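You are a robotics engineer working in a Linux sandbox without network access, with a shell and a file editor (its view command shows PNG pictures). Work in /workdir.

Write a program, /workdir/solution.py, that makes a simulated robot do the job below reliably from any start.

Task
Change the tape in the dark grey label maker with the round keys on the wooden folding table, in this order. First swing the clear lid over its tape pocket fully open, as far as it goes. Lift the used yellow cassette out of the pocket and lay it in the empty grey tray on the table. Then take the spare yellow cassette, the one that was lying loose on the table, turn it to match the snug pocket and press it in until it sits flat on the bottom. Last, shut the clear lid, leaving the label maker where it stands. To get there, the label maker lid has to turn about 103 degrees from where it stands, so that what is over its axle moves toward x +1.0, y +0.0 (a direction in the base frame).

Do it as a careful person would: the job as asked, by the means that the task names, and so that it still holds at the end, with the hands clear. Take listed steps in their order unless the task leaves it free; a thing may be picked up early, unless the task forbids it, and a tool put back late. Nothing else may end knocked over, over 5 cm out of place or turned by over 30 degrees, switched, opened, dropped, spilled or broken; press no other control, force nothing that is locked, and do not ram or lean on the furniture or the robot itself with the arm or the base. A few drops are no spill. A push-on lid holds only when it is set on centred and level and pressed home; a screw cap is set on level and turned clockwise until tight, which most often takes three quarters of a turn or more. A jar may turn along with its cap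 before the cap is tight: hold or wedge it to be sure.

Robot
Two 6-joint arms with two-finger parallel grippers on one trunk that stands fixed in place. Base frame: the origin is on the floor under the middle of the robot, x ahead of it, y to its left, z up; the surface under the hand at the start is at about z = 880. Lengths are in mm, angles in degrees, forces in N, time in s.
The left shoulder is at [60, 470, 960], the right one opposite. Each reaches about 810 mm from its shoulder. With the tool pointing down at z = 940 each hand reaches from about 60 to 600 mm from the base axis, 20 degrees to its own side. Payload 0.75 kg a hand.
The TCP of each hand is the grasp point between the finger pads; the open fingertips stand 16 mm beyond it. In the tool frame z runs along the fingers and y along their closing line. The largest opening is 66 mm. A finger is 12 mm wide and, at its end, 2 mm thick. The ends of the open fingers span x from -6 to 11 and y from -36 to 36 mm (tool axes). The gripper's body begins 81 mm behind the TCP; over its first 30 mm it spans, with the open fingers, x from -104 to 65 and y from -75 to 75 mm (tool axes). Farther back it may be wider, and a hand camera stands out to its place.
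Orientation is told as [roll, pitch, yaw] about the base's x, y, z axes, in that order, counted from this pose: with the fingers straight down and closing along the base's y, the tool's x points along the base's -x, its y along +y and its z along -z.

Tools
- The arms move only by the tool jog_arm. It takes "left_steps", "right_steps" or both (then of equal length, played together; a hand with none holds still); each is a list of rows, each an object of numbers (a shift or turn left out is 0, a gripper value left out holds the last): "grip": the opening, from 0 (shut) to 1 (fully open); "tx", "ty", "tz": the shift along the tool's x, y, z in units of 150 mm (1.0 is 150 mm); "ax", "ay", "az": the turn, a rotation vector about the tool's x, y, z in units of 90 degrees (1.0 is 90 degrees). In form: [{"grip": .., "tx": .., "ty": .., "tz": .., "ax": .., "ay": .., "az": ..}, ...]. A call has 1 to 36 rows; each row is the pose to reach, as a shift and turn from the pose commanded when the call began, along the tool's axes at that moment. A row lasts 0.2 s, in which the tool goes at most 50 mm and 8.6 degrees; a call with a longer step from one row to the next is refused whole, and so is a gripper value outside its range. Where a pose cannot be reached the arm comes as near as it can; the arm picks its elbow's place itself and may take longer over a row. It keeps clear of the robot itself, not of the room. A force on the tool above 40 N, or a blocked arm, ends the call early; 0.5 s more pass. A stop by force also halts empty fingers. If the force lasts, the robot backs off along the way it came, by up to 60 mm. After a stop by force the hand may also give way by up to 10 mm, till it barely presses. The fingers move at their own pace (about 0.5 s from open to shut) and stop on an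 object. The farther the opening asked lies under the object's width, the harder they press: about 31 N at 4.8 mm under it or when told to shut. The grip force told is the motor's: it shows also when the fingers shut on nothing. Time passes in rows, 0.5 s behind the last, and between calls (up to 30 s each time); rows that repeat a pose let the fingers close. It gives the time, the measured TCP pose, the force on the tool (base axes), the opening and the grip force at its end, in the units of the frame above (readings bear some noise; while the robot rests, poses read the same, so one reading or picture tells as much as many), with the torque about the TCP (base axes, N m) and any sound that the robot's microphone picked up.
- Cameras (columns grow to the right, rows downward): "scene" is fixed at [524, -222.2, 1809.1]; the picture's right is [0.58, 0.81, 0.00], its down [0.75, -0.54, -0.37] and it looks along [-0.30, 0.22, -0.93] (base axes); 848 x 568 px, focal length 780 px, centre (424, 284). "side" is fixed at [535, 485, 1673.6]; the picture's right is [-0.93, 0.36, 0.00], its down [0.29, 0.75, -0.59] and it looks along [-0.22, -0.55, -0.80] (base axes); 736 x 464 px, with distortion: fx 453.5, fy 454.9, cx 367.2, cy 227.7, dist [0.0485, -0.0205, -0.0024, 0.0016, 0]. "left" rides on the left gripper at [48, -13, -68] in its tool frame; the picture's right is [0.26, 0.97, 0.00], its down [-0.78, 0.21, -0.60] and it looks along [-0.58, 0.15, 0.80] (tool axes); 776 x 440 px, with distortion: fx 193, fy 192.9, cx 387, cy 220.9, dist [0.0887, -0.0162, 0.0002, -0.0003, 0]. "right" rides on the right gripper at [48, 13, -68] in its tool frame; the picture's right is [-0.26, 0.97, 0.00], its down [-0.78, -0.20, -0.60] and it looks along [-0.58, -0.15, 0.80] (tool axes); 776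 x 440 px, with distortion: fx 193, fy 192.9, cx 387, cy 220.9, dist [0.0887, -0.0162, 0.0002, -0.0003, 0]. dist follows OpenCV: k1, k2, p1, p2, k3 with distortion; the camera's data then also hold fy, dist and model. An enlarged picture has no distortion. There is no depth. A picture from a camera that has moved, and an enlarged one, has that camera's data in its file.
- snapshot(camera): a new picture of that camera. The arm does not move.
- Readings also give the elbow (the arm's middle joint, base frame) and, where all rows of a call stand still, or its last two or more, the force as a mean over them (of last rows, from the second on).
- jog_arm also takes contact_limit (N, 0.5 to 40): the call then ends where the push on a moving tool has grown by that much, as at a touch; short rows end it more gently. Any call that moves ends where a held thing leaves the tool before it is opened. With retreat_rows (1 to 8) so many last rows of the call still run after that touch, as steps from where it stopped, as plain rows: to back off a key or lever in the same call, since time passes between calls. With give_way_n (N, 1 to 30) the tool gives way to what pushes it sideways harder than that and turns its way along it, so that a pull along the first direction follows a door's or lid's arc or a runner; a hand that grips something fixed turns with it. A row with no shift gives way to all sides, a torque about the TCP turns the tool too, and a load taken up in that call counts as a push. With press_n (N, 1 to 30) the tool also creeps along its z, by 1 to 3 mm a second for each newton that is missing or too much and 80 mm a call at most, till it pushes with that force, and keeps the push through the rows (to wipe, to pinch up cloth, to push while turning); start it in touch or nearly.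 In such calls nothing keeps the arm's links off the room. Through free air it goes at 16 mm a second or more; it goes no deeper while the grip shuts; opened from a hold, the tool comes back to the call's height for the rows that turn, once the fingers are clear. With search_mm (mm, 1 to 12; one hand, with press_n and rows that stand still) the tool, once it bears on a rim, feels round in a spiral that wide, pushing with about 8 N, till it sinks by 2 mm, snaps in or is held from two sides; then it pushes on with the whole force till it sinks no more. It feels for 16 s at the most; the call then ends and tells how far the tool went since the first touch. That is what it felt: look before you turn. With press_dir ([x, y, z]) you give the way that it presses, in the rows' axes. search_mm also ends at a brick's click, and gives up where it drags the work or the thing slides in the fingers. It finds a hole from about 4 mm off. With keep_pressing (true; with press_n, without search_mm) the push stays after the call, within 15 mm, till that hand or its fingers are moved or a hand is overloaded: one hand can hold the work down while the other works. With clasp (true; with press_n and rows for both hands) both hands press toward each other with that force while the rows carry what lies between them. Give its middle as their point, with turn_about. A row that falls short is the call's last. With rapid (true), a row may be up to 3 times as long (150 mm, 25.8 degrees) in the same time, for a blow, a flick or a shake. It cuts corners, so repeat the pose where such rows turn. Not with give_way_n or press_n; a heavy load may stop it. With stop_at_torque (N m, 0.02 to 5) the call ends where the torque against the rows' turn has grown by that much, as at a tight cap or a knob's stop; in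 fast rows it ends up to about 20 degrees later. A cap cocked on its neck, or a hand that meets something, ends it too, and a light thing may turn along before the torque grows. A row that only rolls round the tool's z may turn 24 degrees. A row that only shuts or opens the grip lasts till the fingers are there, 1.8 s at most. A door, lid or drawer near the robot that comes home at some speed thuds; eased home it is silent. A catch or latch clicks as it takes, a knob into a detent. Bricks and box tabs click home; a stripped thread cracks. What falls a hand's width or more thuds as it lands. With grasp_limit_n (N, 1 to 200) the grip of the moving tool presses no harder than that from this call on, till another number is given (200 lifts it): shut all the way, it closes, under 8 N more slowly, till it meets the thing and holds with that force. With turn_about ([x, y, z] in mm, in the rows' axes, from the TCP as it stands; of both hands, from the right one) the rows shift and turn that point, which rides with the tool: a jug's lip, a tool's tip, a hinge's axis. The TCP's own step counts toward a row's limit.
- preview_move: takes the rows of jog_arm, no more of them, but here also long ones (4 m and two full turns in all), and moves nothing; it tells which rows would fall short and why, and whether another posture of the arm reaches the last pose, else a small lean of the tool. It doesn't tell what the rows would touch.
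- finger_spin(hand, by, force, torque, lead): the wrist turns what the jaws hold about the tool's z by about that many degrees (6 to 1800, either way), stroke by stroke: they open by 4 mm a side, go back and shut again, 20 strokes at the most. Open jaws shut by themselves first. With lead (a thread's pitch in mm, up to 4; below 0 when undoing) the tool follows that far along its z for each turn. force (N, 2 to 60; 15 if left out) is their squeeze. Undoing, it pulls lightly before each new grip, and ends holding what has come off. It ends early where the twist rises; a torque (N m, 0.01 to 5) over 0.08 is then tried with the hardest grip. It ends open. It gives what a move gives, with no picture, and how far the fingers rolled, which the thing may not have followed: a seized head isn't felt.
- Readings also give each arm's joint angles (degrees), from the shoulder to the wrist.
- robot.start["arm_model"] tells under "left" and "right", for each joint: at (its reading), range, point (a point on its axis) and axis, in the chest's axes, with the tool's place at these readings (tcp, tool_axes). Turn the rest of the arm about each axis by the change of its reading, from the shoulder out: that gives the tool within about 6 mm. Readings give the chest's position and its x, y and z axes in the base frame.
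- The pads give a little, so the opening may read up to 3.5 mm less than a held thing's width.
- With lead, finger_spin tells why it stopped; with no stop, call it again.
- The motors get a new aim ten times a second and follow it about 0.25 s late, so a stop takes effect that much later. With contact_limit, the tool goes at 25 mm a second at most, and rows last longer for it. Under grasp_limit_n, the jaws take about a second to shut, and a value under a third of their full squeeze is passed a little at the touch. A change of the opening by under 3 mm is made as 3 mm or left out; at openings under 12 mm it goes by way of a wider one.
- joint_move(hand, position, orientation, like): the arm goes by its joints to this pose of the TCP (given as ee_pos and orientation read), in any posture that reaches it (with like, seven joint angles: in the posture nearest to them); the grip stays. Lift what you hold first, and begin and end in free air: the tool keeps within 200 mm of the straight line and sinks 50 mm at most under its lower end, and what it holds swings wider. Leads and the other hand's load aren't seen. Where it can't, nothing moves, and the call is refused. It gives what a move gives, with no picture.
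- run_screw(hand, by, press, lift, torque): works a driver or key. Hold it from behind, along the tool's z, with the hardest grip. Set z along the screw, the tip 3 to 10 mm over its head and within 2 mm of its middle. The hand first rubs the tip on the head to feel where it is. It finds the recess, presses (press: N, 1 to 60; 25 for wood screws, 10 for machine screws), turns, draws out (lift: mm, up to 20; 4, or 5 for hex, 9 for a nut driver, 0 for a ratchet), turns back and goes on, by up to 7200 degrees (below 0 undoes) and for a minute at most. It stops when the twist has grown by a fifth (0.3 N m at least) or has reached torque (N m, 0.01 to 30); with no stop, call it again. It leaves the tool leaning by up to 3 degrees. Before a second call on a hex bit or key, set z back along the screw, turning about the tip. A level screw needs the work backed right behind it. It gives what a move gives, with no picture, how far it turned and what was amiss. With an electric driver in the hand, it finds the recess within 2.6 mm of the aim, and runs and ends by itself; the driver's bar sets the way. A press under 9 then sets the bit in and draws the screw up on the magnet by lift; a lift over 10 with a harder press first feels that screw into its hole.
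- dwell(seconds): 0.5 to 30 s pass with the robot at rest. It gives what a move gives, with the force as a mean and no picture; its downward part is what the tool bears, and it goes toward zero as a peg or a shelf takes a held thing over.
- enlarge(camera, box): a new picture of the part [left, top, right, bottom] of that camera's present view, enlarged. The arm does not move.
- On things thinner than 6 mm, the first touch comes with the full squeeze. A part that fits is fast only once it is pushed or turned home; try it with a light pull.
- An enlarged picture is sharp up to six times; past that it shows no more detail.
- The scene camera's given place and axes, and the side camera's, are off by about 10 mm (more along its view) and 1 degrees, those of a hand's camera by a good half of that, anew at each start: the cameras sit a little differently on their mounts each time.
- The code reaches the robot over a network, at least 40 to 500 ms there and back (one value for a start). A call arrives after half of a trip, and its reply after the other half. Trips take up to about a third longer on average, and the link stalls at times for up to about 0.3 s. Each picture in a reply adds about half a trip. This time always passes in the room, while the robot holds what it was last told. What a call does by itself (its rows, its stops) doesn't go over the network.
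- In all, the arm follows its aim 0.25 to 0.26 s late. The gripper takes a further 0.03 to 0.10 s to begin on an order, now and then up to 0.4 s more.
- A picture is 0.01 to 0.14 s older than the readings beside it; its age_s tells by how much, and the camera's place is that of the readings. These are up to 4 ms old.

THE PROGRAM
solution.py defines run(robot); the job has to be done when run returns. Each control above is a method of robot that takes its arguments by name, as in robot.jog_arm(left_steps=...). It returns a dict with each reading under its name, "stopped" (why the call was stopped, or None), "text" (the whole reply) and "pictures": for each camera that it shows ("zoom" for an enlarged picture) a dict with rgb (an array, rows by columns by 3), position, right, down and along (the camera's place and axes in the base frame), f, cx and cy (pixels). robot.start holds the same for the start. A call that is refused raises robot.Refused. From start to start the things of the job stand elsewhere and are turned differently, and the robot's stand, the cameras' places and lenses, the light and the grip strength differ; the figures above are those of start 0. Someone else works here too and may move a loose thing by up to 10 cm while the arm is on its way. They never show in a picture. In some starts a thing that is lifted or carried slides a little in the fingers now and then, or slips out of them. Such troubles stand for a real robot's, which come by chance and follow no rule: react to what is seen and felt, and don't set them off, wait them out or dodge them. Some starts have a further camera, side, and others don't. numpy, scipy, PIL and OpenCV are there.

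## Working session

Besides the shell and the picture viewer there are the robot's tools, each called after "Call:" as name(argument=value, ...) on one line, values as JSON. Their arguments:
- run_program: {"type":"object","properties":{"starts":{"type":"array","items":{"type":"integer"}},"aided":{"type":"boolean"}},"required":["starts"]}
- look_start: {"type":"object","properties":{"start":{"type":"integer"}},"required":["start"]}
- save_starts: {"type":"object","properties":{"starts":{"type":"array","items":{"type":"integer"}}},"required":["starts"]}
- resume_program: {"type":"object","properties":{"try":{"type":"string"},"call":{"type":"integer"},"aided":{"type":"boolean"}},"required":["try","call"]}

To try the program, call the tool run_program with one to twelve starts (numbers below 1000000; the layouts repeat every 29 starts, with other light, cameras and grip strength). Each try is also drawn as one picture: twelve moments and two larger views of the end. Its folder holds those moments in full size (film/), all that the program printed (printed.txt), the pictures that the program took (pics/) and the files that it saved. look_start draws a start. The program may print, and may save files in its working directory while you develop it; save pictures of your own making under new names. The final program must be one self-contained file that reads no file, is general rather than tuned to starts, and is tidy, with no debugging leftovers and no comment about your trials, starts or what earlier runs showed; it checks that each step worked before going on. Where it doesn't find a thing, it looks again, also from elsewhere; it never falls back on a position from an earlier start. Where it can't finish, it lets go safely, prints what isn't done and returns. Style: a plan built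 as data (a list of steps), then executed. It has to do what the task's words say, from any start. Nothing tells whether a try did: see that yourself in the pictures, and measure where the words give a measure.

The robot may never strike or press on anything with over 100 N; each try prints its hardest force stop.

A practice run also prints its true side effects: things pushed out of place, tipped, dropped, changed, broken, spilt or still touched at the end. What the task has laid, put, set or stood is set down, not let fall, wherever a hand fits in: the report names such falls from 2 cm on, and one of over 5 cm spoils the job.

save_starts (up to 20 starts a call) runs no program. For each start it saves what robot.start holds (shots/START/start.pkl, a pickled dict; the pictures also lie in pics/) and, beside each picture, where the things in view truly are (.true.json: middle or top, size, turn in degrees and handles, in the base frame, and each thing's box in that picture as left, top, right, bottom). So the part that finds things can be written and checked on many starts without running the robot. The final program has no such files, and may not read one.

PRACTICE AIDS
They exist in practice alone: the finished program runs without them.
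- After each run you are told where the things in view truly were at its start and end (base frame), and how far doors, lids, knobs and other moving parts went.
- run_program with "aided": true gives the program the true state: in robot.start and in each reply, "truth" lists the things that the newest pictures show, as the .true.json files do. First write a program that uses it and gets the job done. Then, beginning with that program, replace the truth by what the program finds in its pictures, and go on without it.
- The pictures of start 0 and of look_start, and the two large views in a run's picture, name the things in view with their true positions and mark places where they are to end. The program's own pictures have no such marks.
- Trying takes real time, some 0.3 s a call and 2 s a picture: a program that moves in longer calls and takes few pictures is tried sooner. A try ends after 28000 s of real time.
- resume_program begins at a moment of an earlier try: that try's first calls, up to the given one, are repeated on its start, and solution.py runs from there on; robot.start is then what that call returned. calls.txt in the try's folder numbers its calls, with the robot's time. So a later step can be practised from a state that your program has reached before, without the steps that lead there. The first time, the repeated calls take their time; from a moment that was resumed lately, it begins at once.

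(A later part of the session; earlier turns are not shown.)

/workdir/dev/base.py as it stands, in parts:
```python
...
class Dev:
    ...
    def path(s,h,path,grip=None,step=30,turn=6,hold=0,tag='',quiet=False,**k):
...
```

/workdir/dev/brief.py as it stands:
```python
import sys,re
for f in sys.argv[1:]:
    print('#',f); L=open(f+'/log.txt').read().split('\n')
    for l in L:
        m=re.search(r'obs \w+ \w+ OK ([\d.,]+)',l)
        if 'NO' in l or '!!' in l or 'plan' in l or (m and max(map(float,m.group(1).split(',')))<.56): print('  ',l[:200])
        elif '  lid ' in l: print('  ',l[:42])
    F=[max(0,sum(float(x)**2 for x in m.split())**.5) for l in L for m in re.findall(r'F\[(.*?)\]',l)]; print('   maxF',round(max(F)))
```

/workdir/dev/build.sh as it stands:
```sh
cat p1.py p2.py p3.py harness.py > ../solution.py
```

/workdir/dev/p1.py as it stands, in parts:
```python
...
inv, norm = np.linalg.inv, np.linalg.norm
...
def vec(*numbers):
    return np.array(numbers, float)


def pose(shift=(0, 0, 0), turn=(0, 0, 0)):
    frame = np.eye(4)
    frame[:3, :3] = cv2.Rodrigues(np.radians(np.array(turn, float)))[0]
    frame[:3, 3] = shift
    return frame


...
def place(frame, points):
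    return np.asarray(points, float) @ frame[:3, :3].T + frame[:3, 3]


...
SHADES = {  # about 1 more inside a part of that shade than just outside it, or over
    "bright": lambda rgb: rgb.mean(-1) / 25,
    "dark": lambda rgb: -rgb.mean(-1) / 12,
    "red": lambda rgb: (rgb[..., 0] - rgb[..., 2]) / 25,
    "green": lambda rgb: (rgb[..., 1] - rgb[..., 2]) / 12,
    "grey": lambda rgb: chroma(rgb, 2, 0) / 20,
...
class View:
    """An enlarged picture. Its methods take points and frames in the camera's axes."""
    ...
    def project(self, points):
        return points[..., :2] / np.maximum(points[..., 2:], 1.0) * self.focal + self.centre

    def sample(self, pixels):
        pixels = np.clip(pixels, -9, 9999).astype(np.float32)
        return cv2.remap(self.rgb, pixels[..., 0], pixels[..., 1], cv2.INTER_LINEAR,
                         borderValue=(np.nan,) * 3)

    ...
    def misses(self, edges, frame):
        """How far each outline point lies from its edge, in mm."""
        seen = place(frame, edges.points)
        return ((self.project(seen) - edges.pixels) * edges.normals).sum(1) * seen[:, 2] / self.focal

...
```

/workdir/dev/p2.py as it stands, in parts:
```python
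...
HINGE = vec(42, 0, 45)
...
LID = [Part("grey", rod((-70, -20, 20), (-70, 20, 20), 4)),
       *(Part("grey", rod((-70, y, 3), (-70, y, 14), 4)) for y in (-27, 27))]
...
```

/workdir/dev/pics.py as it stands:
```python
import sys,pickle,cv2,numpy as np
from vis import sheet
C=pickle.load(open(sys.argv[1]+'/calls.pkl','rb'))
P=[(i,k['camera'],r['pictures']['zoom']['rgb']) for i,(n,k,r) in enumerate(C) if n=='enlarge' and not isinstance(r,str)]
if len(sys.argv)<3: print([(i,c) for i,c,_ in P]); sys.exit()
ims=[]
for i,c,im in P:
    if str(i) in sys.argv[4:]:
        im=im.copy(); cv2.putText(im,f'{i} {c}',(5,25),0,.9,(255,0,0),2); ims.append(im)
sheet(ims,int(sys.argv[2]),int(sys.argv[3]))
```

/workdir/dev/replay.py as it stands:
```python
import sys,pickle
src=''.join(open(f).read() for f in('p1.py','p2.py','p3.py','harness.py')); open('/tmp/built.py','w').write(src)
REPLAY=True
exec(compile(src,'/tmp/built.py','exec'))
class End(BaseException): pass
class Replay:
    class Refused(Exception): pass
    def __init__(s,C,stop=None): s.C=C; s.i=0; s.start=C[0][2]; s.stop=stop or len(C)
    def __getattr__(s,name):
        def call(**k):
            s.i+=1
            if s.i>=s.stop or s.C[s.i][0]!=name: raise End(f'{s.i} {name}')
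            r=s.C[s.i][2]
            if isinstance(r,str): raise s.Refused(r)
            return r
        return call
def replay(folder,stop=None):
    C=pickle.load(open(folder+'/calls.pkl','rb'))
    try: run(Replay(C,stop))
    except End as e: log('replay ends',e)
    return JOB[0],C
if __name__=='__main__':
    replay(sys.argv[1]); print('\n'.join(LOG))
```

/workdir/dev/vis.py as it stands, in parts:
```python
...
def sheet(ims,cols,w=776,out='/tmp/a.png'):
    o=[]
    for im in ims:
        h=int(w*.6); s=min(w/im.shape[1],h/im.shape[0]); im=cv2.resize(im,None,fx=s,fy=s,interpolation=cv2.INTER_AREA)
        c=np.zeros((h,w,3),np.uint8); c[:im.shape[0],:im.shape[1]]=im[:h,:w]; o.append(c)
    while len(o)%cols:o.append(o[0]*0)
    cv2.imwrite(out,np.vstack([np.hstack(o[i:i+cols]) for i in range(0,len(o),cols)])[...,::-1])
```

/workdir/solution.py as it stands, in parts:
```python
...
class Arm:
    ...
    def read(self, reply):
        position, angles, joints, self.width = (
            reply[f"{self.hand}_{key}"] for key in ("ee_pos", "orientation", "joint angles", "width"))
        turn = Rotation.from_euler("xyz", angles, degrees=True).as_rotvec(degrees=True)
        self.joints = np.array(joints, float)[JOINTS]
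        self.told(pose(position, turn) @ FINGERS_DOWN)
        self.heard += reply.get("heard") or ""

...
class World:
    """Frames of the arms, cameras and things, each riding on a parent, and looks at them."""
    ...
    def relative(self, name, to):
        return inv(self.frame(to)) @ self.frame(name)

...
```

Call:
run_program(starts=[58,4,5,8], aided=true)

```text
start 58: the program ran to its end; ended at 184 s after 152 calls; force stops 0; side effects: none; picture: runs/016_start58/film.png
truly, at the start (base frame, mm): label maker lid middle [458.0, 100.0, 925.0], turned to -0.0 degrees (shut 0.0, open 105.0); label tape cassette middle [460.0, 100.0, 905.0], turned -90.0 degrees; odds and ends tray middle [311.0, -193.0, 895.0], turned -128.0 degrees; spare tape cassette middle [398.0, 282.0, 889.0], turned -17.0 degrees; label maker tape bay top [460.0, 100.0, 896.0], turned -90.0 degrees; label maker print key middle [322.0, 65.0, 923.0], slid to -0.0 (shut 0.0, open 4.0); label maker sheets key middle [357.0, 60.0, 923.0], slid to -0.0 (shut 0.0, open 4.0); stain brush middle [520.0, 290.0, 897.0], turned -80.0 degrees; label maker socks key middle [357.0, 140.0, 923.0], slid to -0.0 (shut 0.0, open 4.0); label maker towels key middle [357.0, 100.0, 923.0], slid to -0.0 (shut 0.0, open 4.0); label maker power key middle [322.0, 135.0, 923.0], slid to -0.0 (shut 0.0, open 4.0); sponge middle [520.0, 420.0, 896.0]; label maker middle [400.0, 60.0, 900.0], turned -90.0 degrees; brass door key middle [635.0, 295.0, 881.0], turned -70.0 degrees; label maker plug middle [640.0, 225.0, 894.0], turned 0.0 degrees; dosing cup middle [630.0, 460.0, 910.0], turned -90.0 degrees
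truly, at the end (base frame, mm): label maker lid middle [515.0, 98.0, 968.0], turned to 105.0 degrees (shut 0.0, open 105.0); label tape cassette middle [311.0, -193.0, 893.0], turned -128.0 degrees; odds and ends tray middle [311.0, -193.0, 895.0], turned -128.0 degrees; spare tape cassette middle [443.0, 209.0, 889.0], turned -96.0 degrees; label maker tape bay top [462.0, 99.0, 896.0], turned -91.0 degrees; label maker power key middle [324.0, 136.0, 923.0], slid to -0.0 (shut 0.0, open 4.0); label maker socks key middle [359.0, 140.0, 923.0], slid to -0.0 (shut 0.0, open 4.0); label maker towels key middle [359.0, 100.0, 923.0], slid to -0.0 (shut 0.0, open 4.0); label maker print key middle [323.0, 66.0, 923.0], slid to -0.0 (shut 0.0, open 4.0); yellow dishcloth middle [343.0, -402.0, 881.0], its own corners [[249.0, -308.0, 881.0], [236.0, -476.0, 881.0], [432.0, -492.0, 883.0], [446.0, -325.0, 881.0]], 100% lying open; label maker sheets key middle [358.0, 60.0, 923.0], slid to -0.0 (shut 0.0, open 4.0); label maker middle [401.0, 60.0, 900.0], turned -91.0 degrees; stain brush middle [520.0, 290.0, 897.0], turned -80.0 degrees; kitchen scale tare button middle [514.0, -335.0, 899.0], slid to -0.0 (shut 0.0, open 2.0); sponge middle [520.0, 420.0, 896.0]
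truly, parts that move: label maker lid turns from 0 (shut) to 105 (open) degrees: -0 at the start, -0 to 105 on the way, 105 at the end; label maker print key slides from 0 (shut) to 4 (open) mm: -0 at the start, -0 to -0 on the way, -0 at the end; label maker sheets key slides from 0 (shut) to 4 (open) mm: -0 at the start, -0 to -0 on the way, -0 at the end; label maker socks key slides from 0 (shut) to 4 (open) mm: -0 at the start, -0 to -0 on the way, -0 at the end; label maker towels key slides from 0 (shut) to 4 (open) mm: -0 at the start, -0 to -0 on the way, -0 at the end; label maker power key slides from 0 (shut) to 4 (open) mm: -0 at the start, -0 to -0 on the way, -0 at the end; sock drawer slides from 0 (shut) to 336 (open) mm: -0 at the start, -0 to -0 on the way, -0 at the end; kitchen scale tare button slides from 0 (shut) to 2 (open) mm: -0 at the start, -0 to -0 on the way, -0 at the end
lay the used cassette in the tray: injected drop
lay the used cassette in the tray: not done yet
put the spare cassette in the pocket: injected drop
put the spare cassette in the pocket: not done yet
put the spare cassette in the pocket: no hand can take the cassette there
put the spare cassette in the pocket: not done yet
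put the spare cassette in the pocket: no hand can take the cassette there
put the spare cassette in the pocket: not done yet
put the spare cassette in the pocket: no hand can take the cassette there
put the spare cassette in the pocket: not done yet
put the spare cassette in the pocket: no hand can take the cassette there
put the spare cassette in the pocket: not done yet
Not done: put the spare cassette in the pocket; press the spare cassette flat; shut the lid

start 4: the program ran to its end; ended at 322 s after 183 calls; force stops 0; side effects: none; picture: runs/016_start4/film.png
truly, at the start (base frame, mm): label maker lid middle [458.0, 50.0, 925.0], turned to -0.0 degrees (shut 0.0, open 105.0); label tape cassette middle [460.0, 50.0, 905.0], turned -90.0 degrees; odds and ends tray middle [309.0, -247.0, 895.0], turned -168.0 degrees; spare tape cassette middle [387.0, 266.0, 889.0], turned -50.0 degrees; label maker tape bay top [460.0, 50.0, 896.0], turned -90.0 degrees; label maker power key middle [322.0, 85.0, 923.0], slid to -0.0 (shut 0.0, open 4.0); label maker socks key middle [357.0, 90.0, 923.0], slid to -0.0 (shut 0.0, open 4.0); label maker print key middle [322.0, 15.0, 923.0], slid to -0.0 (shut 0.0, open 4.0); label maker towels key middle [357.0, 50.0, 923.0], slid to -0.0 (shut 0.0, open 4.0); label maker sheets key middle [357.0, 10.0, 923.0], slid to -0.0 (shut 0.0, open 4.0); label maker middle [400.0, 10.0, 900.0], turned -90.0 degrees; stain brush middle [520.0, 240.0, 897.0], turned -80.0 degrees; sponge middle [520.0, 370.0, 896.0]; label maker cord middle [610.0, 62.0, 890.0]; label maker plug middle [640.0, 175.0, 894.0], turned 0.0 degrees; brass door key middle [635.0, 245.0, 881.0], turned -70.0 degrees
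truly, at the end (base frame, mm): label maker lid middle [458.0, 50.0, 925.0], turned to -0.0 degrees (shut 0.0, open 105.0); label tape cassette middle [311.0, -246.0, 893.0], turned -139.0 degrees; odds and ends tray middle [309.0, -247.0, 895.0], turned -168.0 degrees; spare tape cassette middle [461.0, 51.0, 905.0], turned -90.0 degrees; label maker tape bay top [460.0, 50.0, 896.0], turned -90.0 degrees; label maker power key middle [323.0, 85.0, 923.0], slid to -0.0 (shut 0.0, open 4.0); label maker socks key middle [358.0, 90.0, 923.0], slid to -0.0 (shut 0.0, open 4.0); label maker towels key middle [357.0, 50.0, 923.0], slid to -0.0 (shut 0.0, open 4.0); yellow dishcloth middle [343.0, -452.0, 881.0], its own corners [[249.0, -358.0, 881.0], [236.0, -526.0, 881.0], [432.0, -542.0, 883.0], [446.0, -375.0, 881.0]], 100% lying open; label maker print key middle [322.0, 15.0, 923.0], slid to -0.0 (shut 0.0, open 4.0); label maker sheets key middle [357.0, 10.0, 923.0], slid to -0.0 (shut 0.0, open 4.0); label maker middle [400.0, 10.0, 900.0], turned -90.0 degrees; stain brush middle [520.0, 240.0, 897.0], turned -80.0 degrees; sponge middle [520.0, 370.0, 896.0]; kitchen scale tare button middle [514.0, -385.0, 899.0], slid to -0.0 (shut 0.0, open 2.0); stain kit drawer middle [447.0, 260.0, 750.0], slid to 0.0 (shut 0.0, open 336.0)
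truly, parts that move: label maker lid turns from 0 (shut) to 105 (open) degrees: -0 at the start, -0 to 105 on the way, -0 at the end; label maker power key slides from 0 (shut) to 4 (open) mm: -0 at the start, -0 to -0 on the way, -0 at the end; label maker socks key slides from 0 (shut) to 4 (open) mm: -0 at the start, -0 to -0 on the way, -0 at the end; label maker print key slides from 0 (shut) to 4 (open) mm: -0 at the start, -0 to -0 on the way, -0 at the end; label maker towels key slides from 0 (shut) to 4 (open) mm: -0 at the start, -0 to -0 on the way, -0 at the end; label maker sheets key slides from 0 (shut) to 4 (open) mm: -0 at the start, -0 to -0 on the way, -0 at the end; kitchen scale tare button slides from 0 (shut) to 2 (open) mm: -0 at the start, -0 to -0 on the way, -0 at the end; stain kit drawer slides from 0 (shut) to 336 (open) mm: 0 at the start, 0 to 0 on the way, 0 at the end
lay the used cassette in the tray: injected drop
lay the used cassette in the tray: not done yet
put the spare cassette in the pocket: injected drop
put the spare cassette in the pocket: not done yet
The tape is changed and the lid is shut.

start 5: the program ran to its end; ended at 284 s after 200 calls; force stops 0; side effects: none; picture: runs/016_start5/film.png
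truly, at the start (base frame, mm): label maker lid middle [458.0, 50.0, 925.0], turned to -0.0 degrees (shut 0.0, open 105.0); label tape cassette middle [460.0, 50.0, 905.0], turned -90.0 degrees; odds and ends tray middle [347.0, -230.0, 895.0], turned -62.0 degrees; spare tape cassette middle [443.0, 312.0, 889.0], turned 4.0 degrees; label maker tape bay top [460.0, 50.0, 896.0], turned -90.0 degrees; label maker power key middle [322.0, 85.0, 923.0], slid to -0.0 (shut 0.0, open 4.0); label maker socks key middle [357.0, 90.0, 923.0], slid to -0.0 (shut 0.0, open 4.0); label maker print key middle [322.0, 15.0, 923.0], slid to -0.0 (shut 0.0, open 4.0); label maker sheets key middle [357.0, 10.0, 923.0], slid to -0.0 (shut 0.0, open 4.0); label maker towels key middle [357.0, 50.0, 923.0], slid to -0.0 (shut 0.0, open 4.0); label maker middle [400.0, 10.0, 900.0], turned -90.0 degrees; stain brush middle [520.0, 240.0, 897.0], turned -80.0 degrees; sponge middle [520.0, 370.0, 896.0]; label maker cord middle [610.0, 62.0, 890.0]; label maker plug middle [640.0, 175.0, 894.0], turned 0.0 degrees; brass door key middle [635.0, 245.0, 881.0], turned -70.0 degrees
truly, at the end (base frame, mm): label maker lid middle [459.0, 48.0, 925.0], turned to -0.0 degrees (shut 0.0, open 105.0); label tape cassette middle [349.0, -231.0, 893.0], turned -92.0 degrees; odds and ends tray middle [347.0, -230.0, 895.0], turned -62.0 degrees; spare tape cassette middle [461.0, 49.0, 905.0], turned 88.0 degrees; label maker tape bay top [461.0, 48.0, 896.0], turned -91.0 degrees; label maker power key middle [323.0, 85.0, 923.0], slid to -0.0 (shut 0.0, open 4.0); label maker socks key middle [358.0, 90.0, 923.0], slid to -0.0 (shut 0.0, open 4.0); label maker towels key middle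 [358.0, 50.0, 923.0], slid to -0.0 (shut 0.0, open 4.0); yellow dishcloth middle [343.0, -452.0, 881.0], its own corners [[249.0, -358.0, 881.0], [236.0, -526.0, 881.0], [432.0, -542.0, 883.0], [446.0, -375.0, 881.0]], 100% lying open; label maker print key middle [322.0, 15.0, 923.0], slid to -0.0 (shut 0.0, open 4.0); label maker sheets key middle [357.0, 10.0, 923.0], slid to -0.0 (shut 0.0, open 4.0); label maker middle [400.0, 9.0, 900.0], turned -91.0 degrees; stain brush middle [520.0, 240.0, 897.0], turned -80.0 degrees; sponge middle [520.0, 370.0, 896.0]; kitchen scale tare button middle [514.0, -385.0, 899.0], slid to -0.0 (shut 0.0, open 2.0); stain kit drawer middle [447.0, 260.0, 750.0], slid to 0.0 (shut 0.0, open 336.0)
truly, parts that move: label maker lid turns from 0 (shut) to 105 (open) degrees: -0 at the start, -0 to 105 on the way, -0 at the end; label maker power key slides from 0 (shut) to 4 (open) mm: -0 at the start, -0 to -0 on the way, -0 at the end; label maker socks key slides from 0 (shut) to 4 (open) mm: -0 at the start, -0 to -0 on the way, -0 at the end; label maker print key slides from 0 (shut) to 4 (open) mm: -0 at the start, -0 to -0 on the way, -0 at the end; label maker sheets key slides from 0 (shut) to 4 (open) mm: -0 at the start, -0 to -0 on the way, -0 at the end; label maker towels key slides from 0 (shut) to 4 (open) mm: -0 at the start, -0 to -0 on the way, -0 at the end; kitchen scale tare button slides from 0 (shut) to 2 (open) mm: -0 at the start, -0 to -0 on the way, -0 at the end; stain kit drawer slides from 0 (shut) to 336 (open) mm: 0 at the start, 0 to 0 on the way, 0 at the end
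lay the used cassette in the tray: injected drop
lay the used cassette in the tray: not done yet
put the spare cassette in the pocket: injected drop
put the spare cassette in the pocket: not done yet
The tape is changed and the lid is shut.

start 8: the program ran to its end; ended at 149 s after 109 calls; force stops 0; side effects: none; picture: runs/016_start8/film.png
truly, at the start (base frame, mm): label maker lid middle [458.0, 50.0, 925.0], turned to -0.0 degrees (shut 0.0, open 105.0); label tape cassette middle [460.0, 50.0, 905.0], turned -90.0 degrees; odds and ends tray middle [324.0, -241.0, 895.0], turned 22.0 degrees; spare tape cassette middle [358.0, 237.0, 889.0], turned 152.0 degrees; label maker tape bay top [460.0, 50.0, 896.0], turned -90.0 degrees; label maker print key middle [322.0, 15.0, 923.0], slid to -0.0 (shut 0.0, open 4.0); label maker sheets key middle [357.0, 10.0, 923.0], slid to -0.0 (shut 0.0, open 4.0); label maker power key middle [322.0, 85.0, 923.0], slid to -0.0 (shut 0.0, open 4.0); label maker socks key middle [357.0, 90.0, 923.0], slid to -0.0 (shut 0.0, open 4.0); label maker towels key middle [357.0, 50.0, 923.0], slid to -0.0 (shut 0.0, open 4.0); label maker middle [400.0, 10.0, 900.0], turned -90.0 degrees; stain brush middle [520.0, 240.0, 897.0], turned -80.0 degrees; sponge middle [520.0, 370.0, 896.0]; label maker plug middle [640.0, 175.0, 894.0], turned 0.0 degrees; label maker cord middle [610.0, 62.0, 890.0]; brass door key middle [635.0, 245.0, 881.0], turned -70.0 degrees
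truly, at the end (base frame, mm): label maker lid middle [516.0, 48.0, 968.0], turned to 105.0 degrees (shut 0.0, open 105.0); label tape cassette middle [463.0, 50.0, 905.0], turned -92.0 degrees; odds and ends tray middle [324.0, -241.0, 895.0], turned 22.0 degrees; spare tape cassette middle [358.0, 237.0, 889.0], turned 152.0 degrees; label maker tape bay top [463.0, 49.0, 896.0], turned -92.0 degrees; label maker power key middle [326.0, 88.0, 923.0], slid to -0.0 (shut 0.0, open 4.0); label maker socks key middle [361.0, 92.0, 923.0], slid to -0.0 (shut 0.0, open 4.0); yellow dishcloth middle [343.0, -452.0, 881.0], its own corners [[249.0, -358.0, 881.0], [236.0, -526.0, 881.0], [432.0, -542.0, 883.0], [446.0, -375.0, 881.0]], 100% lying open; label maker towels key middle [360.0, 52.0, 923.0], slid to -0.0 (shut 0.0, open 4.0); label maker print key middle [324.0, 18.0, 923.0], slid to -0.0 (shut 0.0, open 4.0); label maker sheets key middle [359.0, 12.0, 923.0], slid to -0.0 (shut 0.0, open 4.0); label maker middle [402.0, 11.0, 900.0], turned -92.0 degrees; stain brush middle [520.0, 240.0, 897.0], turned -80.0 degrees; sponge middle [520.0, 370.0, 896.0]; kitchen scale tare button middle [514.0, -385.0, 899.0], slid to -0.0 (shut 0.0, open 2.0); stain kit drawer middle [447.0, 260.0, 750.0], slid to 0.0 (shut 0.0, open 336.0)
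truly, parts that move: label maker lid turns from 0 (shut) to 105 (open) degrees: -0 at the start, -0 to 105 on the way, 105 at the end; label maker print key slides from 0 (shut) to 4 (open) mm: -0 at the start, -0 to -0 on the way, -0 at the end; label maker sheets key slides from 0 (shut) to 4 (open) mm: -0 at the start, -0 to -0 on the way, -0 at the end; label maker power key slides from 0 (shut) to 4 (open) mm: -0 at the start, -0 to -0 on the way, -0 at the end; label maker socks key slides from 0 (shut) to 4 (open) mm: -0 at the start, -0 to -0 on the way, -0 at the end; label maker towels key slides from 0 (shut) to 4 (open) mm: -0 at the start, -0 to -0 on the way, -0 at the end; kitchen scale tare button slides from 0 (shut) to 2 (open) mm: -0 at the start, -0 to -0 on the way, -0 at the end; stain kit drawer slides from 0 (shut) to 336 (open) mm: 0 at the start, 0 to 0 on the way, 0 at the end
swing the lid fully open: not done yet
swing the lid fully open: not done yet
swing the lid fully open: the fingers missed the lid's handle
swing the lid fully open: not done yet
Not done: swing the lid fully open; lay the used cassette in the tray; put the spare cassette in the pocket; press the spare cassette flat; shut the lid
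```

```bash
cd /workdir/dev; python brief.py ../runs/016_start8 ../runs/016_start58 | cut -c1-170; python pics.py ../runs/016_start8; grep -n "obs" ../runs/016_start8/log.txt | cut -c1-130 | head -40
```

```text
# ../runs/016_start8
   58   lid scene -0.5 | lid 105 bay [460,50,
   61   lid scene 105.0 | lid 105 bay [460,50
   81   lid scene -1.0 | lid 105 bay [462,49,
   84   lid scene -1.5 | lid 105 bay [462,49,
   109   lid scene -1.5 | lid 105 bay [463,49
   maxF 30
# ../runs/016_start58
   58   lid scene 105.0 | lid 105 bay [462,99
     plan left cost 10.3 head 0 lean 35 spin 0 tray [ 0. 25.  4.] -30
   77   obs left used OK 0.49 [461.  104.1 932.3] 0.3 t0.7 hold [-0.5  0.1 -2. ] [ 0.3 -0.3 -0.3]
   80 !! move Failed('injected drop')
     plan right cost 0.5 head 90 lean 12 spin 0 tray [0. 0. 4.] 0
     plan left cost 0.8 head 0 lean 27 spin 0 maker [ 0.  0. 16.] 0
   125 !! move Failed('injected drop')
   131   obs scene spare NO 0.33 [435.  197.5 920. ] -0.0 t0.0 
   135 !! first_leg Failed('no hand can take the cassette there')
   140 !! first_leg Failed('no hand can take the cassette there')
   145 !! first_leg Failed('no hand can take the cassette there')
   150 !! first_leg Failed('no hand can take the cassette there')
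   maxF 27
[(5, 'left'), (7, 'left'), (10, 'right'), (12, 'right'), (13, 'scene'), (14, 'scene'), (15, 'scene'), (16, 'scene'), (17, 'scene'), (18, 'scene'), (19, 'scene'), (22, 'right'), (24, 'right'), (29, 'left'), (31, 'left'), (57, 'scene'), (58, 'scene'), (59, 'scene'), (60, 'scene'), (61, 'scene'), (63, 'right'), (65, 'right'), (69, 'left'), (80, 'scene'), (81, 'scene'), (82, 'scene'), (83, 'scene'), (84, 'scene'), (86, 'right'), (88, 'right'), (93, 'left'), (95, 'left'), (108, 'scene'), (109, 'scene')]
7:5   obs left left OK 0.73 [ 169.9  268.4 1101.8] -0.1 t14.7 
9:7   obs left left OK 0.83 [ 169.9  268.5 1101.8] -0.1 t14.7 
12:10   obs right right OK 0.67 [ 168.9 -268.2 1101.6] 0.0 t14.5 
14:12   obs right right OK 0.83 [ 169.  -268.1 1101.4] 0.1 t14.5 
15:14   obs scene maker OK 0.80 [450.1  47.6 878.5] 0.2 t0.0 
16:16   obs scene tray OK 0.99 [ 312.6 -251.5  878.2] -67.8 t0.1 
17:18   obs scene spare OK 0.91 [344.6 226.8 878.3] 61.8 t0.0 
19:19   obs scene maker OK 0.78 [448.2  40.2 878.4] 0.2 t0.1 
22:22   obs right maker OK 0.09,0.63,0.63,0.30,0.30 [454.4  43.8 878.5] -0.3 t0.1 
24:24   obs right maker OK 0.76 [454.8  44.3 878.4] -0.2 t0.1 
29:29   obs left maker OK 0.28,0.69,0.69,0.69 [451.7  46.9 877.4] 0.4 t0.1 
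31:31   obs left maker OK 0.65,0.65,0.65,0.65,0.33 [451.7  47.  877.8] 0.4 t0.1 
55:57   obs scene maker OK 0.80 [451.9  46.8 877.8] -0.0 t0.1 
57:59   obs scene maker OK 0.79 [451.9  46.8 877.8] -0.0 t0.1 
58:60   obs scene maker OK 0.79 [451.9  46.8 877.7] -0.0 t0.1 
61:63   obs right maker OK 0.70,0.70,0.70,0.70,0.11,0.21,0.29 [452.6  48.1 877.7] -0.3 t0.1 
63:65   obs right maker OK 0.76 [453.   48.7 877.9] -0.1 t0.1 
67:69   obs left maker OK 0.64,0.64,0.64,0.64,0.28,0.27,0.15 [453.5  48.7 878.1] -0.2 t0.1 
76:80   obs scene maker OK 0.81 [454.3  47.5 877.7] -1.0 t0.1 
78:82   obs scene maker OK 0.80 [454.3  47.5 877.6] -1.0 t0.1 
79:83   obs scene maker OK 0.81 [454.3  47.5 877.6] -1.0 t0.1 
82:86   obs right maker OK 0.69,0.69,0.69,0.69,0.21,0.11,0.29 [455.   48.8 877.7] -1.3 t0.1 
84:88   obs right maker OK 0.76 [455.5  49.5 877.8] -1.1 t0.1 
89:93   obs left maker OK 0.74 [455.9  48.8 877.9] -1.2 t0.1 
91:95   obs left maker OK 0.69,0.69,0.69,0.69,0.39 [456.3  48.5 878.1] -1.2 t0.1 
102:108   obs scene maker OK 0.80 [455.5  49.4 878.1] -0.9 t0.1 
```

```bash
cd /workdir/dev && python pics.py ../runs/016_start8 3 600 58 61 81 84 109 57
```

```text
(no output)
```

View /tmp/a.png

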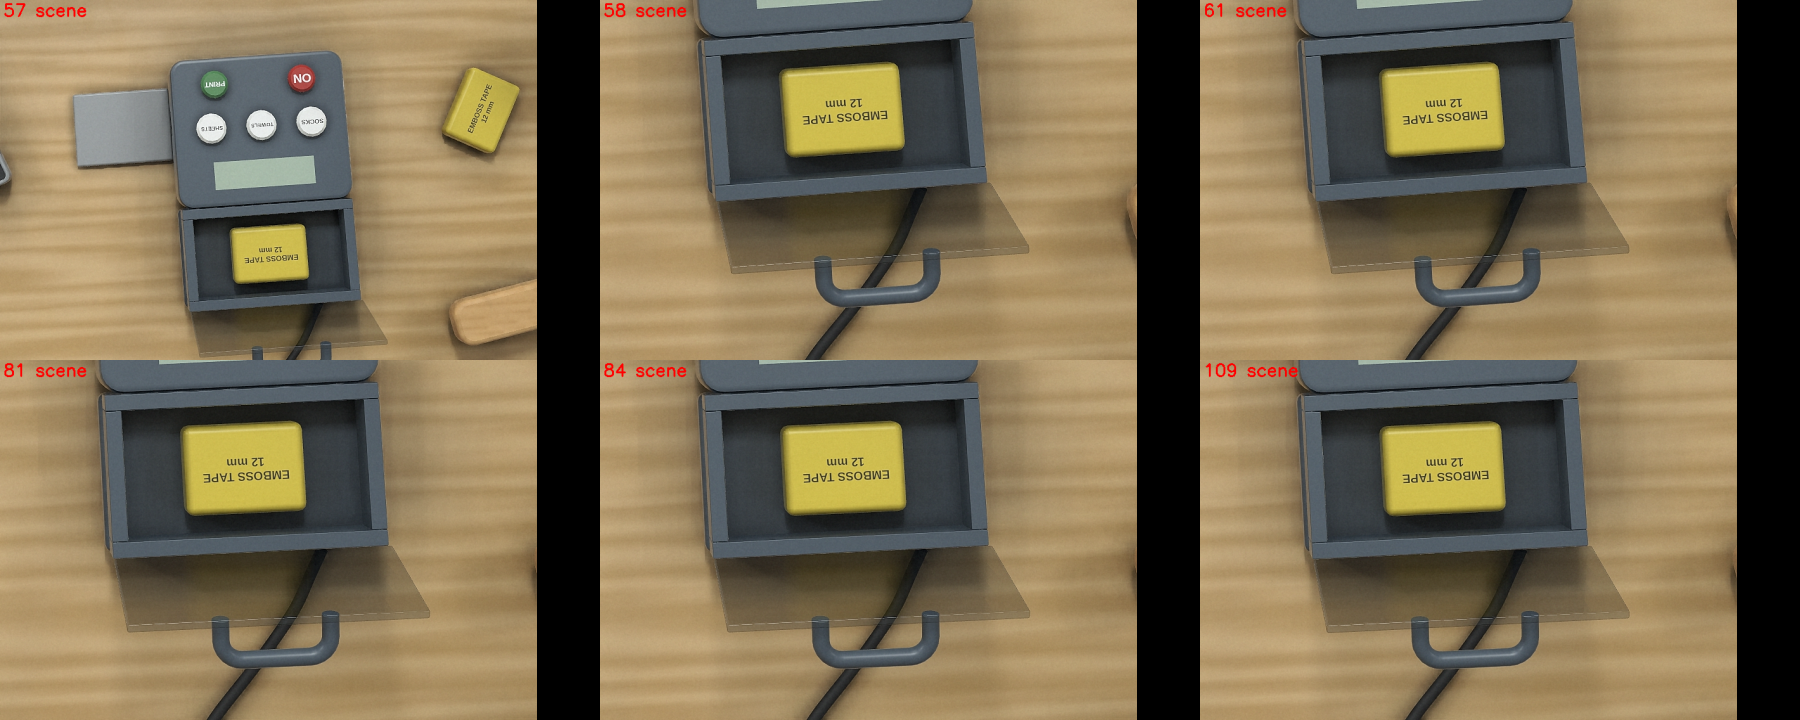

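```bash
cd /workdir/dev && cat > lidset.py <<'EOF'
# collect (view, maker-in-camera frame, true angle) of all lid looks of the recorded runs
import sys,glob,pickle,subprocess,os
if len(sys.argv)>1:
    f=sys.argv[1]; REPLAY=True
    src=open(f+'/solution.py').read(); exec(compile(src,'sol','exec'))
    exec(open('replay.py').read().split("class End")[1].join(["class End",""]).split("if __name__")[0])
    OUT=[]; pic=World.picture; la=World.lid_angle; last=[None]
    def p(w,*a,**k): last[0]=pic(w,*a,**k); return last[0]
    def l(w,c):
        r=la(w,c); v=last[0]
        OUT.append(dict(run=f[-14:],call=len(REC.calls)-1,cam=c,rgb=v.rgb.astype(np.float16),focal=v.focal,centre=v.centre,rel=w.relative('maker',c+' camera'),true=REC.T.get('label maker lid',{}).get('now'),got=r)); return r
    World.picture=p; World.lid_angle=l
    replay(f); pickle.dump(OUT,open('/tmp/lid_'+os.path.basename(f)+'.pkl','wb'))
else:
    os.system('ls -d ../runs/01[3-6]_* | xargs -P 4 -n 1 python lidset.py >/dev/null')
EOF
nproc; time python lidset.py; ls /tmp/lid_* | wc -l
```

```text
2
19
real	2m38.482s
user	4m56.084s
sys	0m2.461s
```

```bash
cd /workdir/dev && cat > lidtest.py <<'EOF'
import glob,pickle,sys
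exec(open('p1.py').read()+open('p2.py').read())
D=[d for f in sorted(glob.glob('/tmp/lid_*.pkl')) for d in pickle.load(open(f,'rb'))]
def V(d):
    v=View.__new__(View); v.rgb=d['rgb'].astype(np.float32); v.focal=d['focal']; v.centre=d['centre']; return v
A=np.arange(-2,109,.5)
if __name__=='__main__':
  for d in D:
    view=V(d)
    def support(angle):
        seen = d['rel'] @ pose(HINGE, (0, angle, 0))
        edges = view.edges(LID, seen, 3, 1.5)
        hits = edges.found * np.exp(-view.misses(edges, seen) ** 2)
        return (hits.sum() - norm(hits @ edges.normals)) / max(len(hits), 40)
    S=np.array([support(a) for a in A]); out=''
    for lo,hi in((-2,10),(10,45),(45,85),(85,110)):
        m=(A>=lo)&(A<hi); out+=f' | {A[m][S[m].argmax()]:6.1f} {S[m].max():.2f}'
    print(d['run'][-11:],d['call'],d['cam'],d['true'],out)
EOF
python lidtest.py
```

```text
/013_start1 57 scene 105.0  |    3.0 0.12 |   35.5 0.12 |   55.5 0.06 |  104.5 0.33
/013_start1 157 scene 105.0  |    3.0 0.16 |   36.5 0.09 |   56.5 0.04 |  105.0 0.32
/013_start1 168 scene -0.0  |    1.0 0.02 |   36.0 0.11 |   64.0 0.10 |   98.5 0.06
/013_start1 169 side -0.0  |   -1.0 0.02 |   18.0 0.01 |   63.0 0.01 |  101.5 0.00
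013_start16 60 scene 105.0  |    6.5 0.23 |   10.0 0.09 |   67.0 0.15 |  104.5 0.29
/013_start9 57 scene 105.0  |   -2.0 0.00 |   30.0 0.04 |   76.0 0.05 |  104.5 0.33
/013_start9 152 scene 105.0  |   -2.0 0.00 |   31.0 0.04 |   75.0 0.06 |  104.5 0.33
/013_start9 163 scene -0.0  |    6.5 0.02 |   24.5 0.05 |   83.5 0.01 |  108.5 0.00
/013_start9 164 side -0.0  |    9.0 0.03 |   14.5 0.05 |   45.0 0.01 |   85.0 0.00
014_start10 55 scene 105.0  |   -2.0 0.00 |   17.5 0.05 |   73.0 0.15 |  104.5 0.34
014_start10 162 scene 105.0  |    7.5 0.00 |   17.5 0.07 |   73.0 0.23 |  104.5 0.36
014_start10 173 scene -0.0  |   -1.0 0.01 |   23.0 0.05 |   49.0 0.13 |   94.0 0.00
014_start10 174 side -0.0  |   -2.0 0.04 |   12.5 0.02 |   81.5 0.08 |  106.0 0.06
014_start16 59 scene 105.0  |    6.5 0.22 |   10.0 0.08 |   67.0 0.13 |  104.5 0.29
014_start18 60 scene 105.0  |   -2.0 0.09 |   28.5 0.11 |   58.5 0.03 |  105.0 0.37
014_start18 221 scene 105.0  |   -2.0 0.07 |   30.0 0.11 |   58.5 0.02 |  105.0 0.39
014_start18 233 scene -0.0  |   -0.5 0.44 |   29.0 0.14 |   59.0 0.03 |  108.5 0.02
/014_start2 57 scene 105.0  |   -1.0 0.12 |   32.0 0.14 |   61.0 0.04 |  104.5 0.34
/014_start2 135 scene 105.0  |   -1.5 0.16 |   32.5 0.09 |   62.0 0.04 |  104.5 0.34
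/014_start2 146 scene -0.0  |   -1.0 0.39 |   32.5 0.09 |   62.0 0.04 |   95.5 0.06
/014_start3 56 scene 105.0  |    9.0 0.19 |   10.0 0.14 |   46.0 0.07 |  104.5 0.34
/014_start3 154 scene 105.0  |    9.5 0.12 |   10.5 0.17 |   47.0 0.08 |  104.5 0.34
/014_start3 165 scene -0.0  |    0.5 0.02 |   44.0 0.05 |   49.0 0.08 |   93.5 0.02
/014_start3 166 side -0.0  |    2.5 0.00 |   18.0 0.27 |   63.5 0.04 |   85.0 0.00
/014_start6 57 scene 105.0  |   -1.0 0.05 |   29.5 0.07 |   80.0 0.03 |  105.0 0.35
015_start29 60 scene 105.0  |    1.0 0.11 |   35.0 0.11 |   64.0 0.10 |  104.5 0.31
015_start33 61 scene 105.0  |   -2.0 0.00 |   18.0 0.11 |   46.0 0.10 |  105.0 0.32
015_start33 161 scene 105.0  |   -2.0 0.00 |   17.5 0.07 |   73.0 0.18 |  105.0 0.30
015_start33 173 scene -0.0  |   -0.5 0.02 |   21.0 0.10 |   73.0 0.15 |  107.0 0.01
015_start33 175 side -0.0  |   -0.5 0.03 |   22.0 0.07 |   45.0 0.00 |   85.0 0.00
015_start35 57 scene 105.0  |   -2.0 0.05 |   24.0 0.07 |   59.0 0.04 |  105.0 0.37
015_start35 155 scene 105.0  |   -2.0 0.02 |   26.0 0.12 |   58.0 0.03 |  105.0 0.36
015_start35 166 scene -0.0  |    0.0 0.39 |   26.0 0.07 |   60.0 0.02 |  108.0 0.03
015_start38 61 scene 105.0  |   -2.0 0.00 |   23.5 0.09 |   78.0 0.23 |  105.0 0.36
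015_start38 165 scene 105.0  |   -2.0 0.00 |   44.5 0.06 |   77.5 0.25 |  104.5 0.32
015_start38 178 scene -0.0  |    0.0 0.02 |   27.0 0.06 |   77.5 0.23 |   87.5 0.03
015_start38 180 side -0.0  |   -1.0 0.02 |   31.5 0.03 |   52.5 0.01 |  107.5 0.02
015_start45 60 scene 105.0  |   -2.0 0.11 |   35.0 0.09 |   64.5 0.03 |  104.5 0.34
015_start45 143 scene 105.0  |   -2.0 0.11 |   36.0 0.08 |   65.5 0.04 |  105.0 0.36
015_start45 157 scene -0.0  |   -0.5 0.49 |   29.0 0.08 |   65.5 0.04 |  106.5 0.04
015_start47 60 scene 105.0  |    9.5 0.00 |   44.5 0.11 |   72.0 0.19 |  104.5 0.35
015_start47 177 scene 105.0  |    8.5 0.02 |   17.0 0.22 |   72.5 0.06 |  104.5 0.34
015_start47 190 scene -0.0  |    3.5 0.02 |   41.5 0.09 |   72.5 0.07 |  108.5 0.02
015_start47 192 side -0.0  |    0.0 0.05 |   23.0 0.08 |   46.5 0.01 |   85.0 0.00
/016_start4 56 scene 105.0  |    5.5 0.35 |   39.0 0.11 |   68.0 0.20 |  105.0 0.38
/016_start4 169 scene 105.0  |    6.5 0.34 |   40.0 0.11 |   60.5 0.23 |  105.0 0.37
/016_start4 181 scene -0.0  |    8.0 0.03 |   39.5 0.11 |   68.5 0.16 |  108.0 0.05
/016_start4 183 side -0.0  |   -0.5 0.04 |   19.5 0.05 |   69.5 0.02 |   85.0 0.00
/016_start5 60 scene 105.0  |    9.5 0.03 |   13.0 0.12 |   71.5 0.20 |  105.0 0.35
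/016_start5 186 scene 105.0  |    9.5 0.01 |   13.0 0.15 |   71.5 0.20 |  105.0 0.34
/016_start5 198 scene -0.0  |    7.5 0.02 |   20.0 0.11 |   71.5 0.16 |   99.0 0.05
/016_start5 200 side -0.0  |   -1.0 0.31 |   32.5 0.05 |   56.0 0.02 |   85.0 0.00
016_start58 58 scene 105.0  |   -2.0 0.03 |   33.0 0.11 |   57.5 0.03 |  105.0 0.43
/016_start8 58 scene 105.0  |   -0.5 0.42 |   32.5 0.10 |   69.5 0.03 |  105.0 0.35
/016_start8 61 scene 105.0  |   -1.0 0.33 |   32.5 0.11 |   71.0 0.02 |  105.0 0.36
/016_start8 81 scene 105.0  |   -1.0 0.46 |   33.0 0.09 |   62.5 0.02 |  105.0 0.35
/016_start8 84 scene 105.0  |   -1.5 0.44 |   33.0 0.12 |   69.0 0.02 |  105.0 0.35
/016_start8 109 scene 105.0  |   -1.5 0.36 |   33.0 0.12 |   68.5 0.02 |  105.0 0.35
```

```bash
cd /workdir/dev && cat > lidtest2.py <<'EOF'
from lidtest import *
import matplotlib
EOF
cat > lidtest2.py <<'EOF'
from lidtest import *
BOW = np.array([(-70, y, z) for y, z in ((-27, 4), (-27, 8), (-27, 12), (-26, 16), *((y, 20) for y in range(-18, 19, 6)), (26, 16), (27, 12), (27, 8), (27, 4))], float)
def score(view,rel,angle):
    seen=place(rel@pose(HINGE,(0,angle,0)),BOW); px=view.project(seen)
    across=np.gradient(px,axis=0)[:,::-1]*(1,-1); across*=view.focal/seen[:,2:]/norm(across,axis=1,keepdims=True)
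    g=SHADES['grey'](view.sample(px[:,None]+vec(-6,-2.5,0,2.5,6)[:,None]*across[:,None]))
    ridge=g[:,1:4].min(1)-g[:,[0,4]].max(1)
    return np.nan_to_num(ridge/3).clip(0,1).mean()
for d in D:
    view=V(d)
    S=np.array([score(view,d['rel'],a) for a in A]); out=''
    for lo,hi in((-2,10),(10,45),(45,85),(85,110)):
        m=(A>=lo)&(A<hi); out+=f' | {A[m][S[m].argmax()]:6.1f} {S[m].max():.2f}'
    w=(S-0.8*S.max()).clip(0)*(abs(A-A[S.argmax()])<6)
    print(d['run'][-11:],d['call'],d['cam'],d['true'],out,' ->',round(w@A/max(w.sum(),1e-9),1))
EOF
python lidtest2.py
```

```text
/013_start1 57 scene 105.0  |    4.5 0.00 |   38.5 0.01 |   64.0 0.10 |  104.5 0.40  -> 104.5
/013_start1 157 scene 105.0  |    1.0 0.01 |   33.0 0.05 |   64.0 0.10 |  105.0 0.38  -> 104.6
/013_start1 168 scene -0.0  |    4.0 0.02 |   35.0 0.02 |   64.0 0.15 |   97.5 0.07  -> 63.8
/013_start1 169 side -0.0  |    6.0 0.01 |   26.0 0.02 |   58.0 0.03 |   95.0 0.03  -> 94.8
013_start16 60 scene 105.0  |    9.5 0.03 |   10.0 0.04 |   67.0 0.08 |  104.5 0.41  -> 104.6
/013_start9 57 scene 105.0  |   -2.0 0.00 |   23.0 0.02 |   76.5 0.16 |  104.5 0.47  -> 104.5
/013_start9 152 scene 105.0  |   -2.0 0.00 |   20.0 0.02 |   76.0 0.18 |  104.0 0.46  -> 104.4
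/013_start9 163 scene -0.0  |   -2.0 0.00 |   30.0 0.00 |   76.0 0.15 |   87.0 0.01  -> 75.9
/013_start9 164 side -0.0  |    9.5 0.02 |   18.5 0.05 |   62.0 0.03 |   87.0 0.04  -> 18.3
014_start10 55 scene 105.0  |   -2.0 0.00 |   17.5 0.02 |   72.5 0.13 |  104.5 0.48  -> 104.5
014_start10 162 scene 105.0  |   -2.0 0.00 |   17.5 0.07 |   73.5 0.25 |  104.0 0.54  -> 104.4
014_start10 173 scene -0.0  |   -2.0 0.01 |   22.5 0.02 |   73.5 0.15 |   98.0 0.01  -> 73.5
014_start10 174 side -0.0  |    6.0 0.03 |   33.5 0.04 |   83.0 0.06 |   95.5 0.04  -> 82.5
014_start16 59 scene 105.0  |    9.5 0.06 |   10.0 0.07 |   67.0 0.09 |  104.5 0.40  -> 104.5
014_start18 60 scene 105.0  |   -2.0 0.00 |   37.5 0.03 |   83.5 0.04 |  104.0 0.47  -> 104.5
014_start18 221 scene 105.0  |   -2.0 0.00 |   32.5 0.02 |   83.5 0.05 |  104.0 0.47  -> 104.9
014_start18 233 scene -0.0  |   -0.5 0.25 |   30.5 0.01 |   82.0 0.06 |  102.5 0.06  -> -0.3
/014_start2 57 scene 105.0  |    1.0 0.03 |   30.5 0.02 |   61.0 0.09 |  104.5 0.41  -> 104.3
/014_start2 135 scene 105.0  |    1.5 0.01 |   29.0 0.01 |   61.0 0.10 |  104.5 0.41  -> 104.5
/014_start2 146 scene -0.0  |    0.5 0.11 |   29.0 0.01 |   61.0 0.12 |   93.5 0.09  -> 61.0
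/014_start3 56 scene 105.0  |    9.0 0.00 |   44.5 0.02 |   54.0 0.04 |  104.5 0.48  -> 104.6
/014_start3 154 scene 105.0  |    9.5 0.04 |   12.0 0.16 |   71.0 0.04 |  104.5 0.48  -> 104.6
/014_start3 165 scene -0.0  |   -2.0 0.00 |   21.0 0.01 |   67.5 0.08 |  108.5 0.03  -> 67.5
/014_start3 166 side -0.0  |    3.5 0.00 |   18.0 0.24 |   59.5 0.05 |   87.5 0.04  -> 18.2
/014_start6 57 scene 105.0  |   -2.0 0.00 |   39.0 0.05 |   58.0 0.09 |  105.0 0.38  -> 104.8
015_start29 60 scene 105.0  |    4.5 0.02 |   34.5 0.01 |   63.5 0.08 |  104.5 0.39  -> 104.6
015_start33 61 scene 105.0  |   -2.0 0.00 |   17.0 0.15 |   73.0 0.09 |  104.5 0.38  -> 105.0
015_start33 161 scene 105.0  |   -2.0 0.00 |   18.0 0.16 |   73.0 0.10 |  104.5 0.38  -> 104.6
015_start33 173 scene -0.0  |   -2.0 0.02 |   23.5 0.02 |   72.5 0.13 |  108.0 0.06  -> 72.5
015_start33 175 side -0.0  |   -2.0 0.00 |   13.5 0.02 |   75.5 0.03 |  106.5 0.03  -> 75.5
015_start35 57 scene 105.0  |    8.0 0.02 |   24.5 0.01 |   80.5 0.08 |  105.0 0.52  -> 105.0
015_start35 155 scene 105.0  |   -2.0 0.02 |   29.0 0.02 |   80.0 0.07 |  105.5 0.54  -> 105.2
015_start35 166 scene -0.0  |   -2.0 0.25 |   29.0 0.02 |   80.5 0.09 |  106.0 0.06  -> -1.7
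015_start38 61 scene 105.0  |   -2.0 0.00 |   22.5 0.09 |   77.5 0.12 |  104.5 0.60  -> 104.6
015_start38 165 scene 105.0  |   -2.0 0.00 |   23.0 0.10 |   77.0 0.14 |  104.0 0.56  -> 104.4
015_start38 178 scene -0.0  |   -1.0 0.00 |   27.0 0.03 |   77.0 0.12 |   88.5 0.02  -> 77.2
015_start38 180 side -0.0  |    9.5 0.09 |   10.5 0.09 |   84.0 0.01 |  100.5 0.05  -> 10.1
015_start45 60 scene 105.0  |    0.0 0.00 |   39.5 0.03 |   58.0 0.03 |  105.5 0.47  -> 104.6
015_start45 143 scene 105.0  |   -2.0 0.00 |   38.5 0.02 |   72.0 0.02 |  105.5 0.48  -> 104.8
015_start45 157 scene -0.0  |   -0.5 0.29 |   38.5 0.01 |   78.0 0.05 |  105.0 0.13  -> -0.2
015_start47 60 scene 105.0  |   -2.0 0.00 |   15.5 0.09 |   72.0 0.13 |  104.0 0.44  -> 104.3
015_start47 177 scene 105.0  |   -2.0 0.00 |   43.0 0.01 |   80.5 0.09 |  104.0 0.42  -> 104.2
015_start47 190 scene -0.0  |   -2.0 0.00 |   43.0 0.01 |   71.5 0.09 |  108.5 0.03  -> 71.5
015_start47 192 side -0.0  |   -2.0 0.01 |   24.5 0.01 |   72.0 0.04 |   99.5 0.03  -> 71.9
/016_start4 56 scene 105.0  |    7.0 0.02 |   10.0 0.03 |   68.0 0.10 |  104.5 0.54  -> 105.0
/016_start4 169 scene 105.0  |    9.0 0.15 |   10.0 0.02 |   67.5 0.12 |  105.0 0.53  -> 105.0
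/016_start4 181 scene -0.0  |    7.0 0.00 |   39.5 0.01 |   68.0 0.13 |  105.5 0.10  -> 67.8
/016_start4 183 side -0.0  |   -2.0 0.00 |   24.5 0.02 |   69.5 0.04 |  108.5 0.04  -> 69.3
/016_start5 60 scene 105.0  |    9.5 0.01 |   14.0 0.18 |   71.0 0.12 |  104.5 0.36  -> 104.7
/016_start5 186 scene 105.0  |   -2.0 0.00 |   13.5 0.19 |   71.0 0.11 |  104.5 0.37  -> 104.8
/016_start5 198 scene -0.0  |    0.0 0.01 |   42.0 0.01 |   71.0 0.14 |   99.5 0.07  -> 70.8
/016_start5 200 side -0.0  |   -2.0 0.18 |   33.0 0.02 |   54.0 0.03 |   86.5 0.03  -> -1.4
016_start58 58 scene 105.0  |   -2.0 0.00 |   26.5 0.02 |   56.0 0.02 |  104.0 0.51  -> 104.9
/016_start8 58 scene 105.0  |    3.5 0.01 |   21.5 0.03 |   71.0 0.05 |  105.0 0.37  -> 104.8
/016_start8 61 scene 105.0  |    3.5 0.01 |   18.5 0.03 |   71.5 0.04 |  105.0 0.38  -> 104.7
/016_start8 81 scene 105.0  |    3.5 0.01 |   21.5 0.03 |   62.0 0.03 |  104.5 0.38  -> 104.7
/016_start8 84 scene 105.0  |    1.5 0.04 |   21.5 0.03 |   62.0 0.04 |  105.0 0.41  -> 104.7
/016_start8 109 scene 105.0  |    3.0 0.03 |   21.5 0.02 |   61.5 0.06 |  104.5 0.41  -> 104.7
```

```bash
cd /workdir/dev && cat > lidtest3.py <<'EOF'
from lidtest import *
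from vis import sheet
ims=[]
for d in [d for d in D if d['true']==105][::7][:6]:
    view=V(d); im=view.rgb.copy(); im=np.nan_to_num(im).astype(np.uint8)
    seen=d['rel']@pose(HINGE,(0,105,0)); e=view.edges(LID,seen,3,1.5)
    px=view.project(place(seen,e.points))
    g=np.nan_to_num(SHADES['grey'](view.rgb))
    c=px.mean(0).astype(int); 
    sl=np.s_[max(c[1]-110,0):c[1]+110,max(c[0]-150,0):c[0]+150]
    big=cv2.resize(im[sl],None,fx=2,fy=2)
    for p in px: cv2.circle(big,tuple(((p-(sl[1].start,sl[0].start))*2+.5).astype(int).tolist()),1,(255,0,0),-1)
    ims.append(big)
sheet(ims,3,600)
EOF
python lidtest3.py
```

```text
(no output)
```

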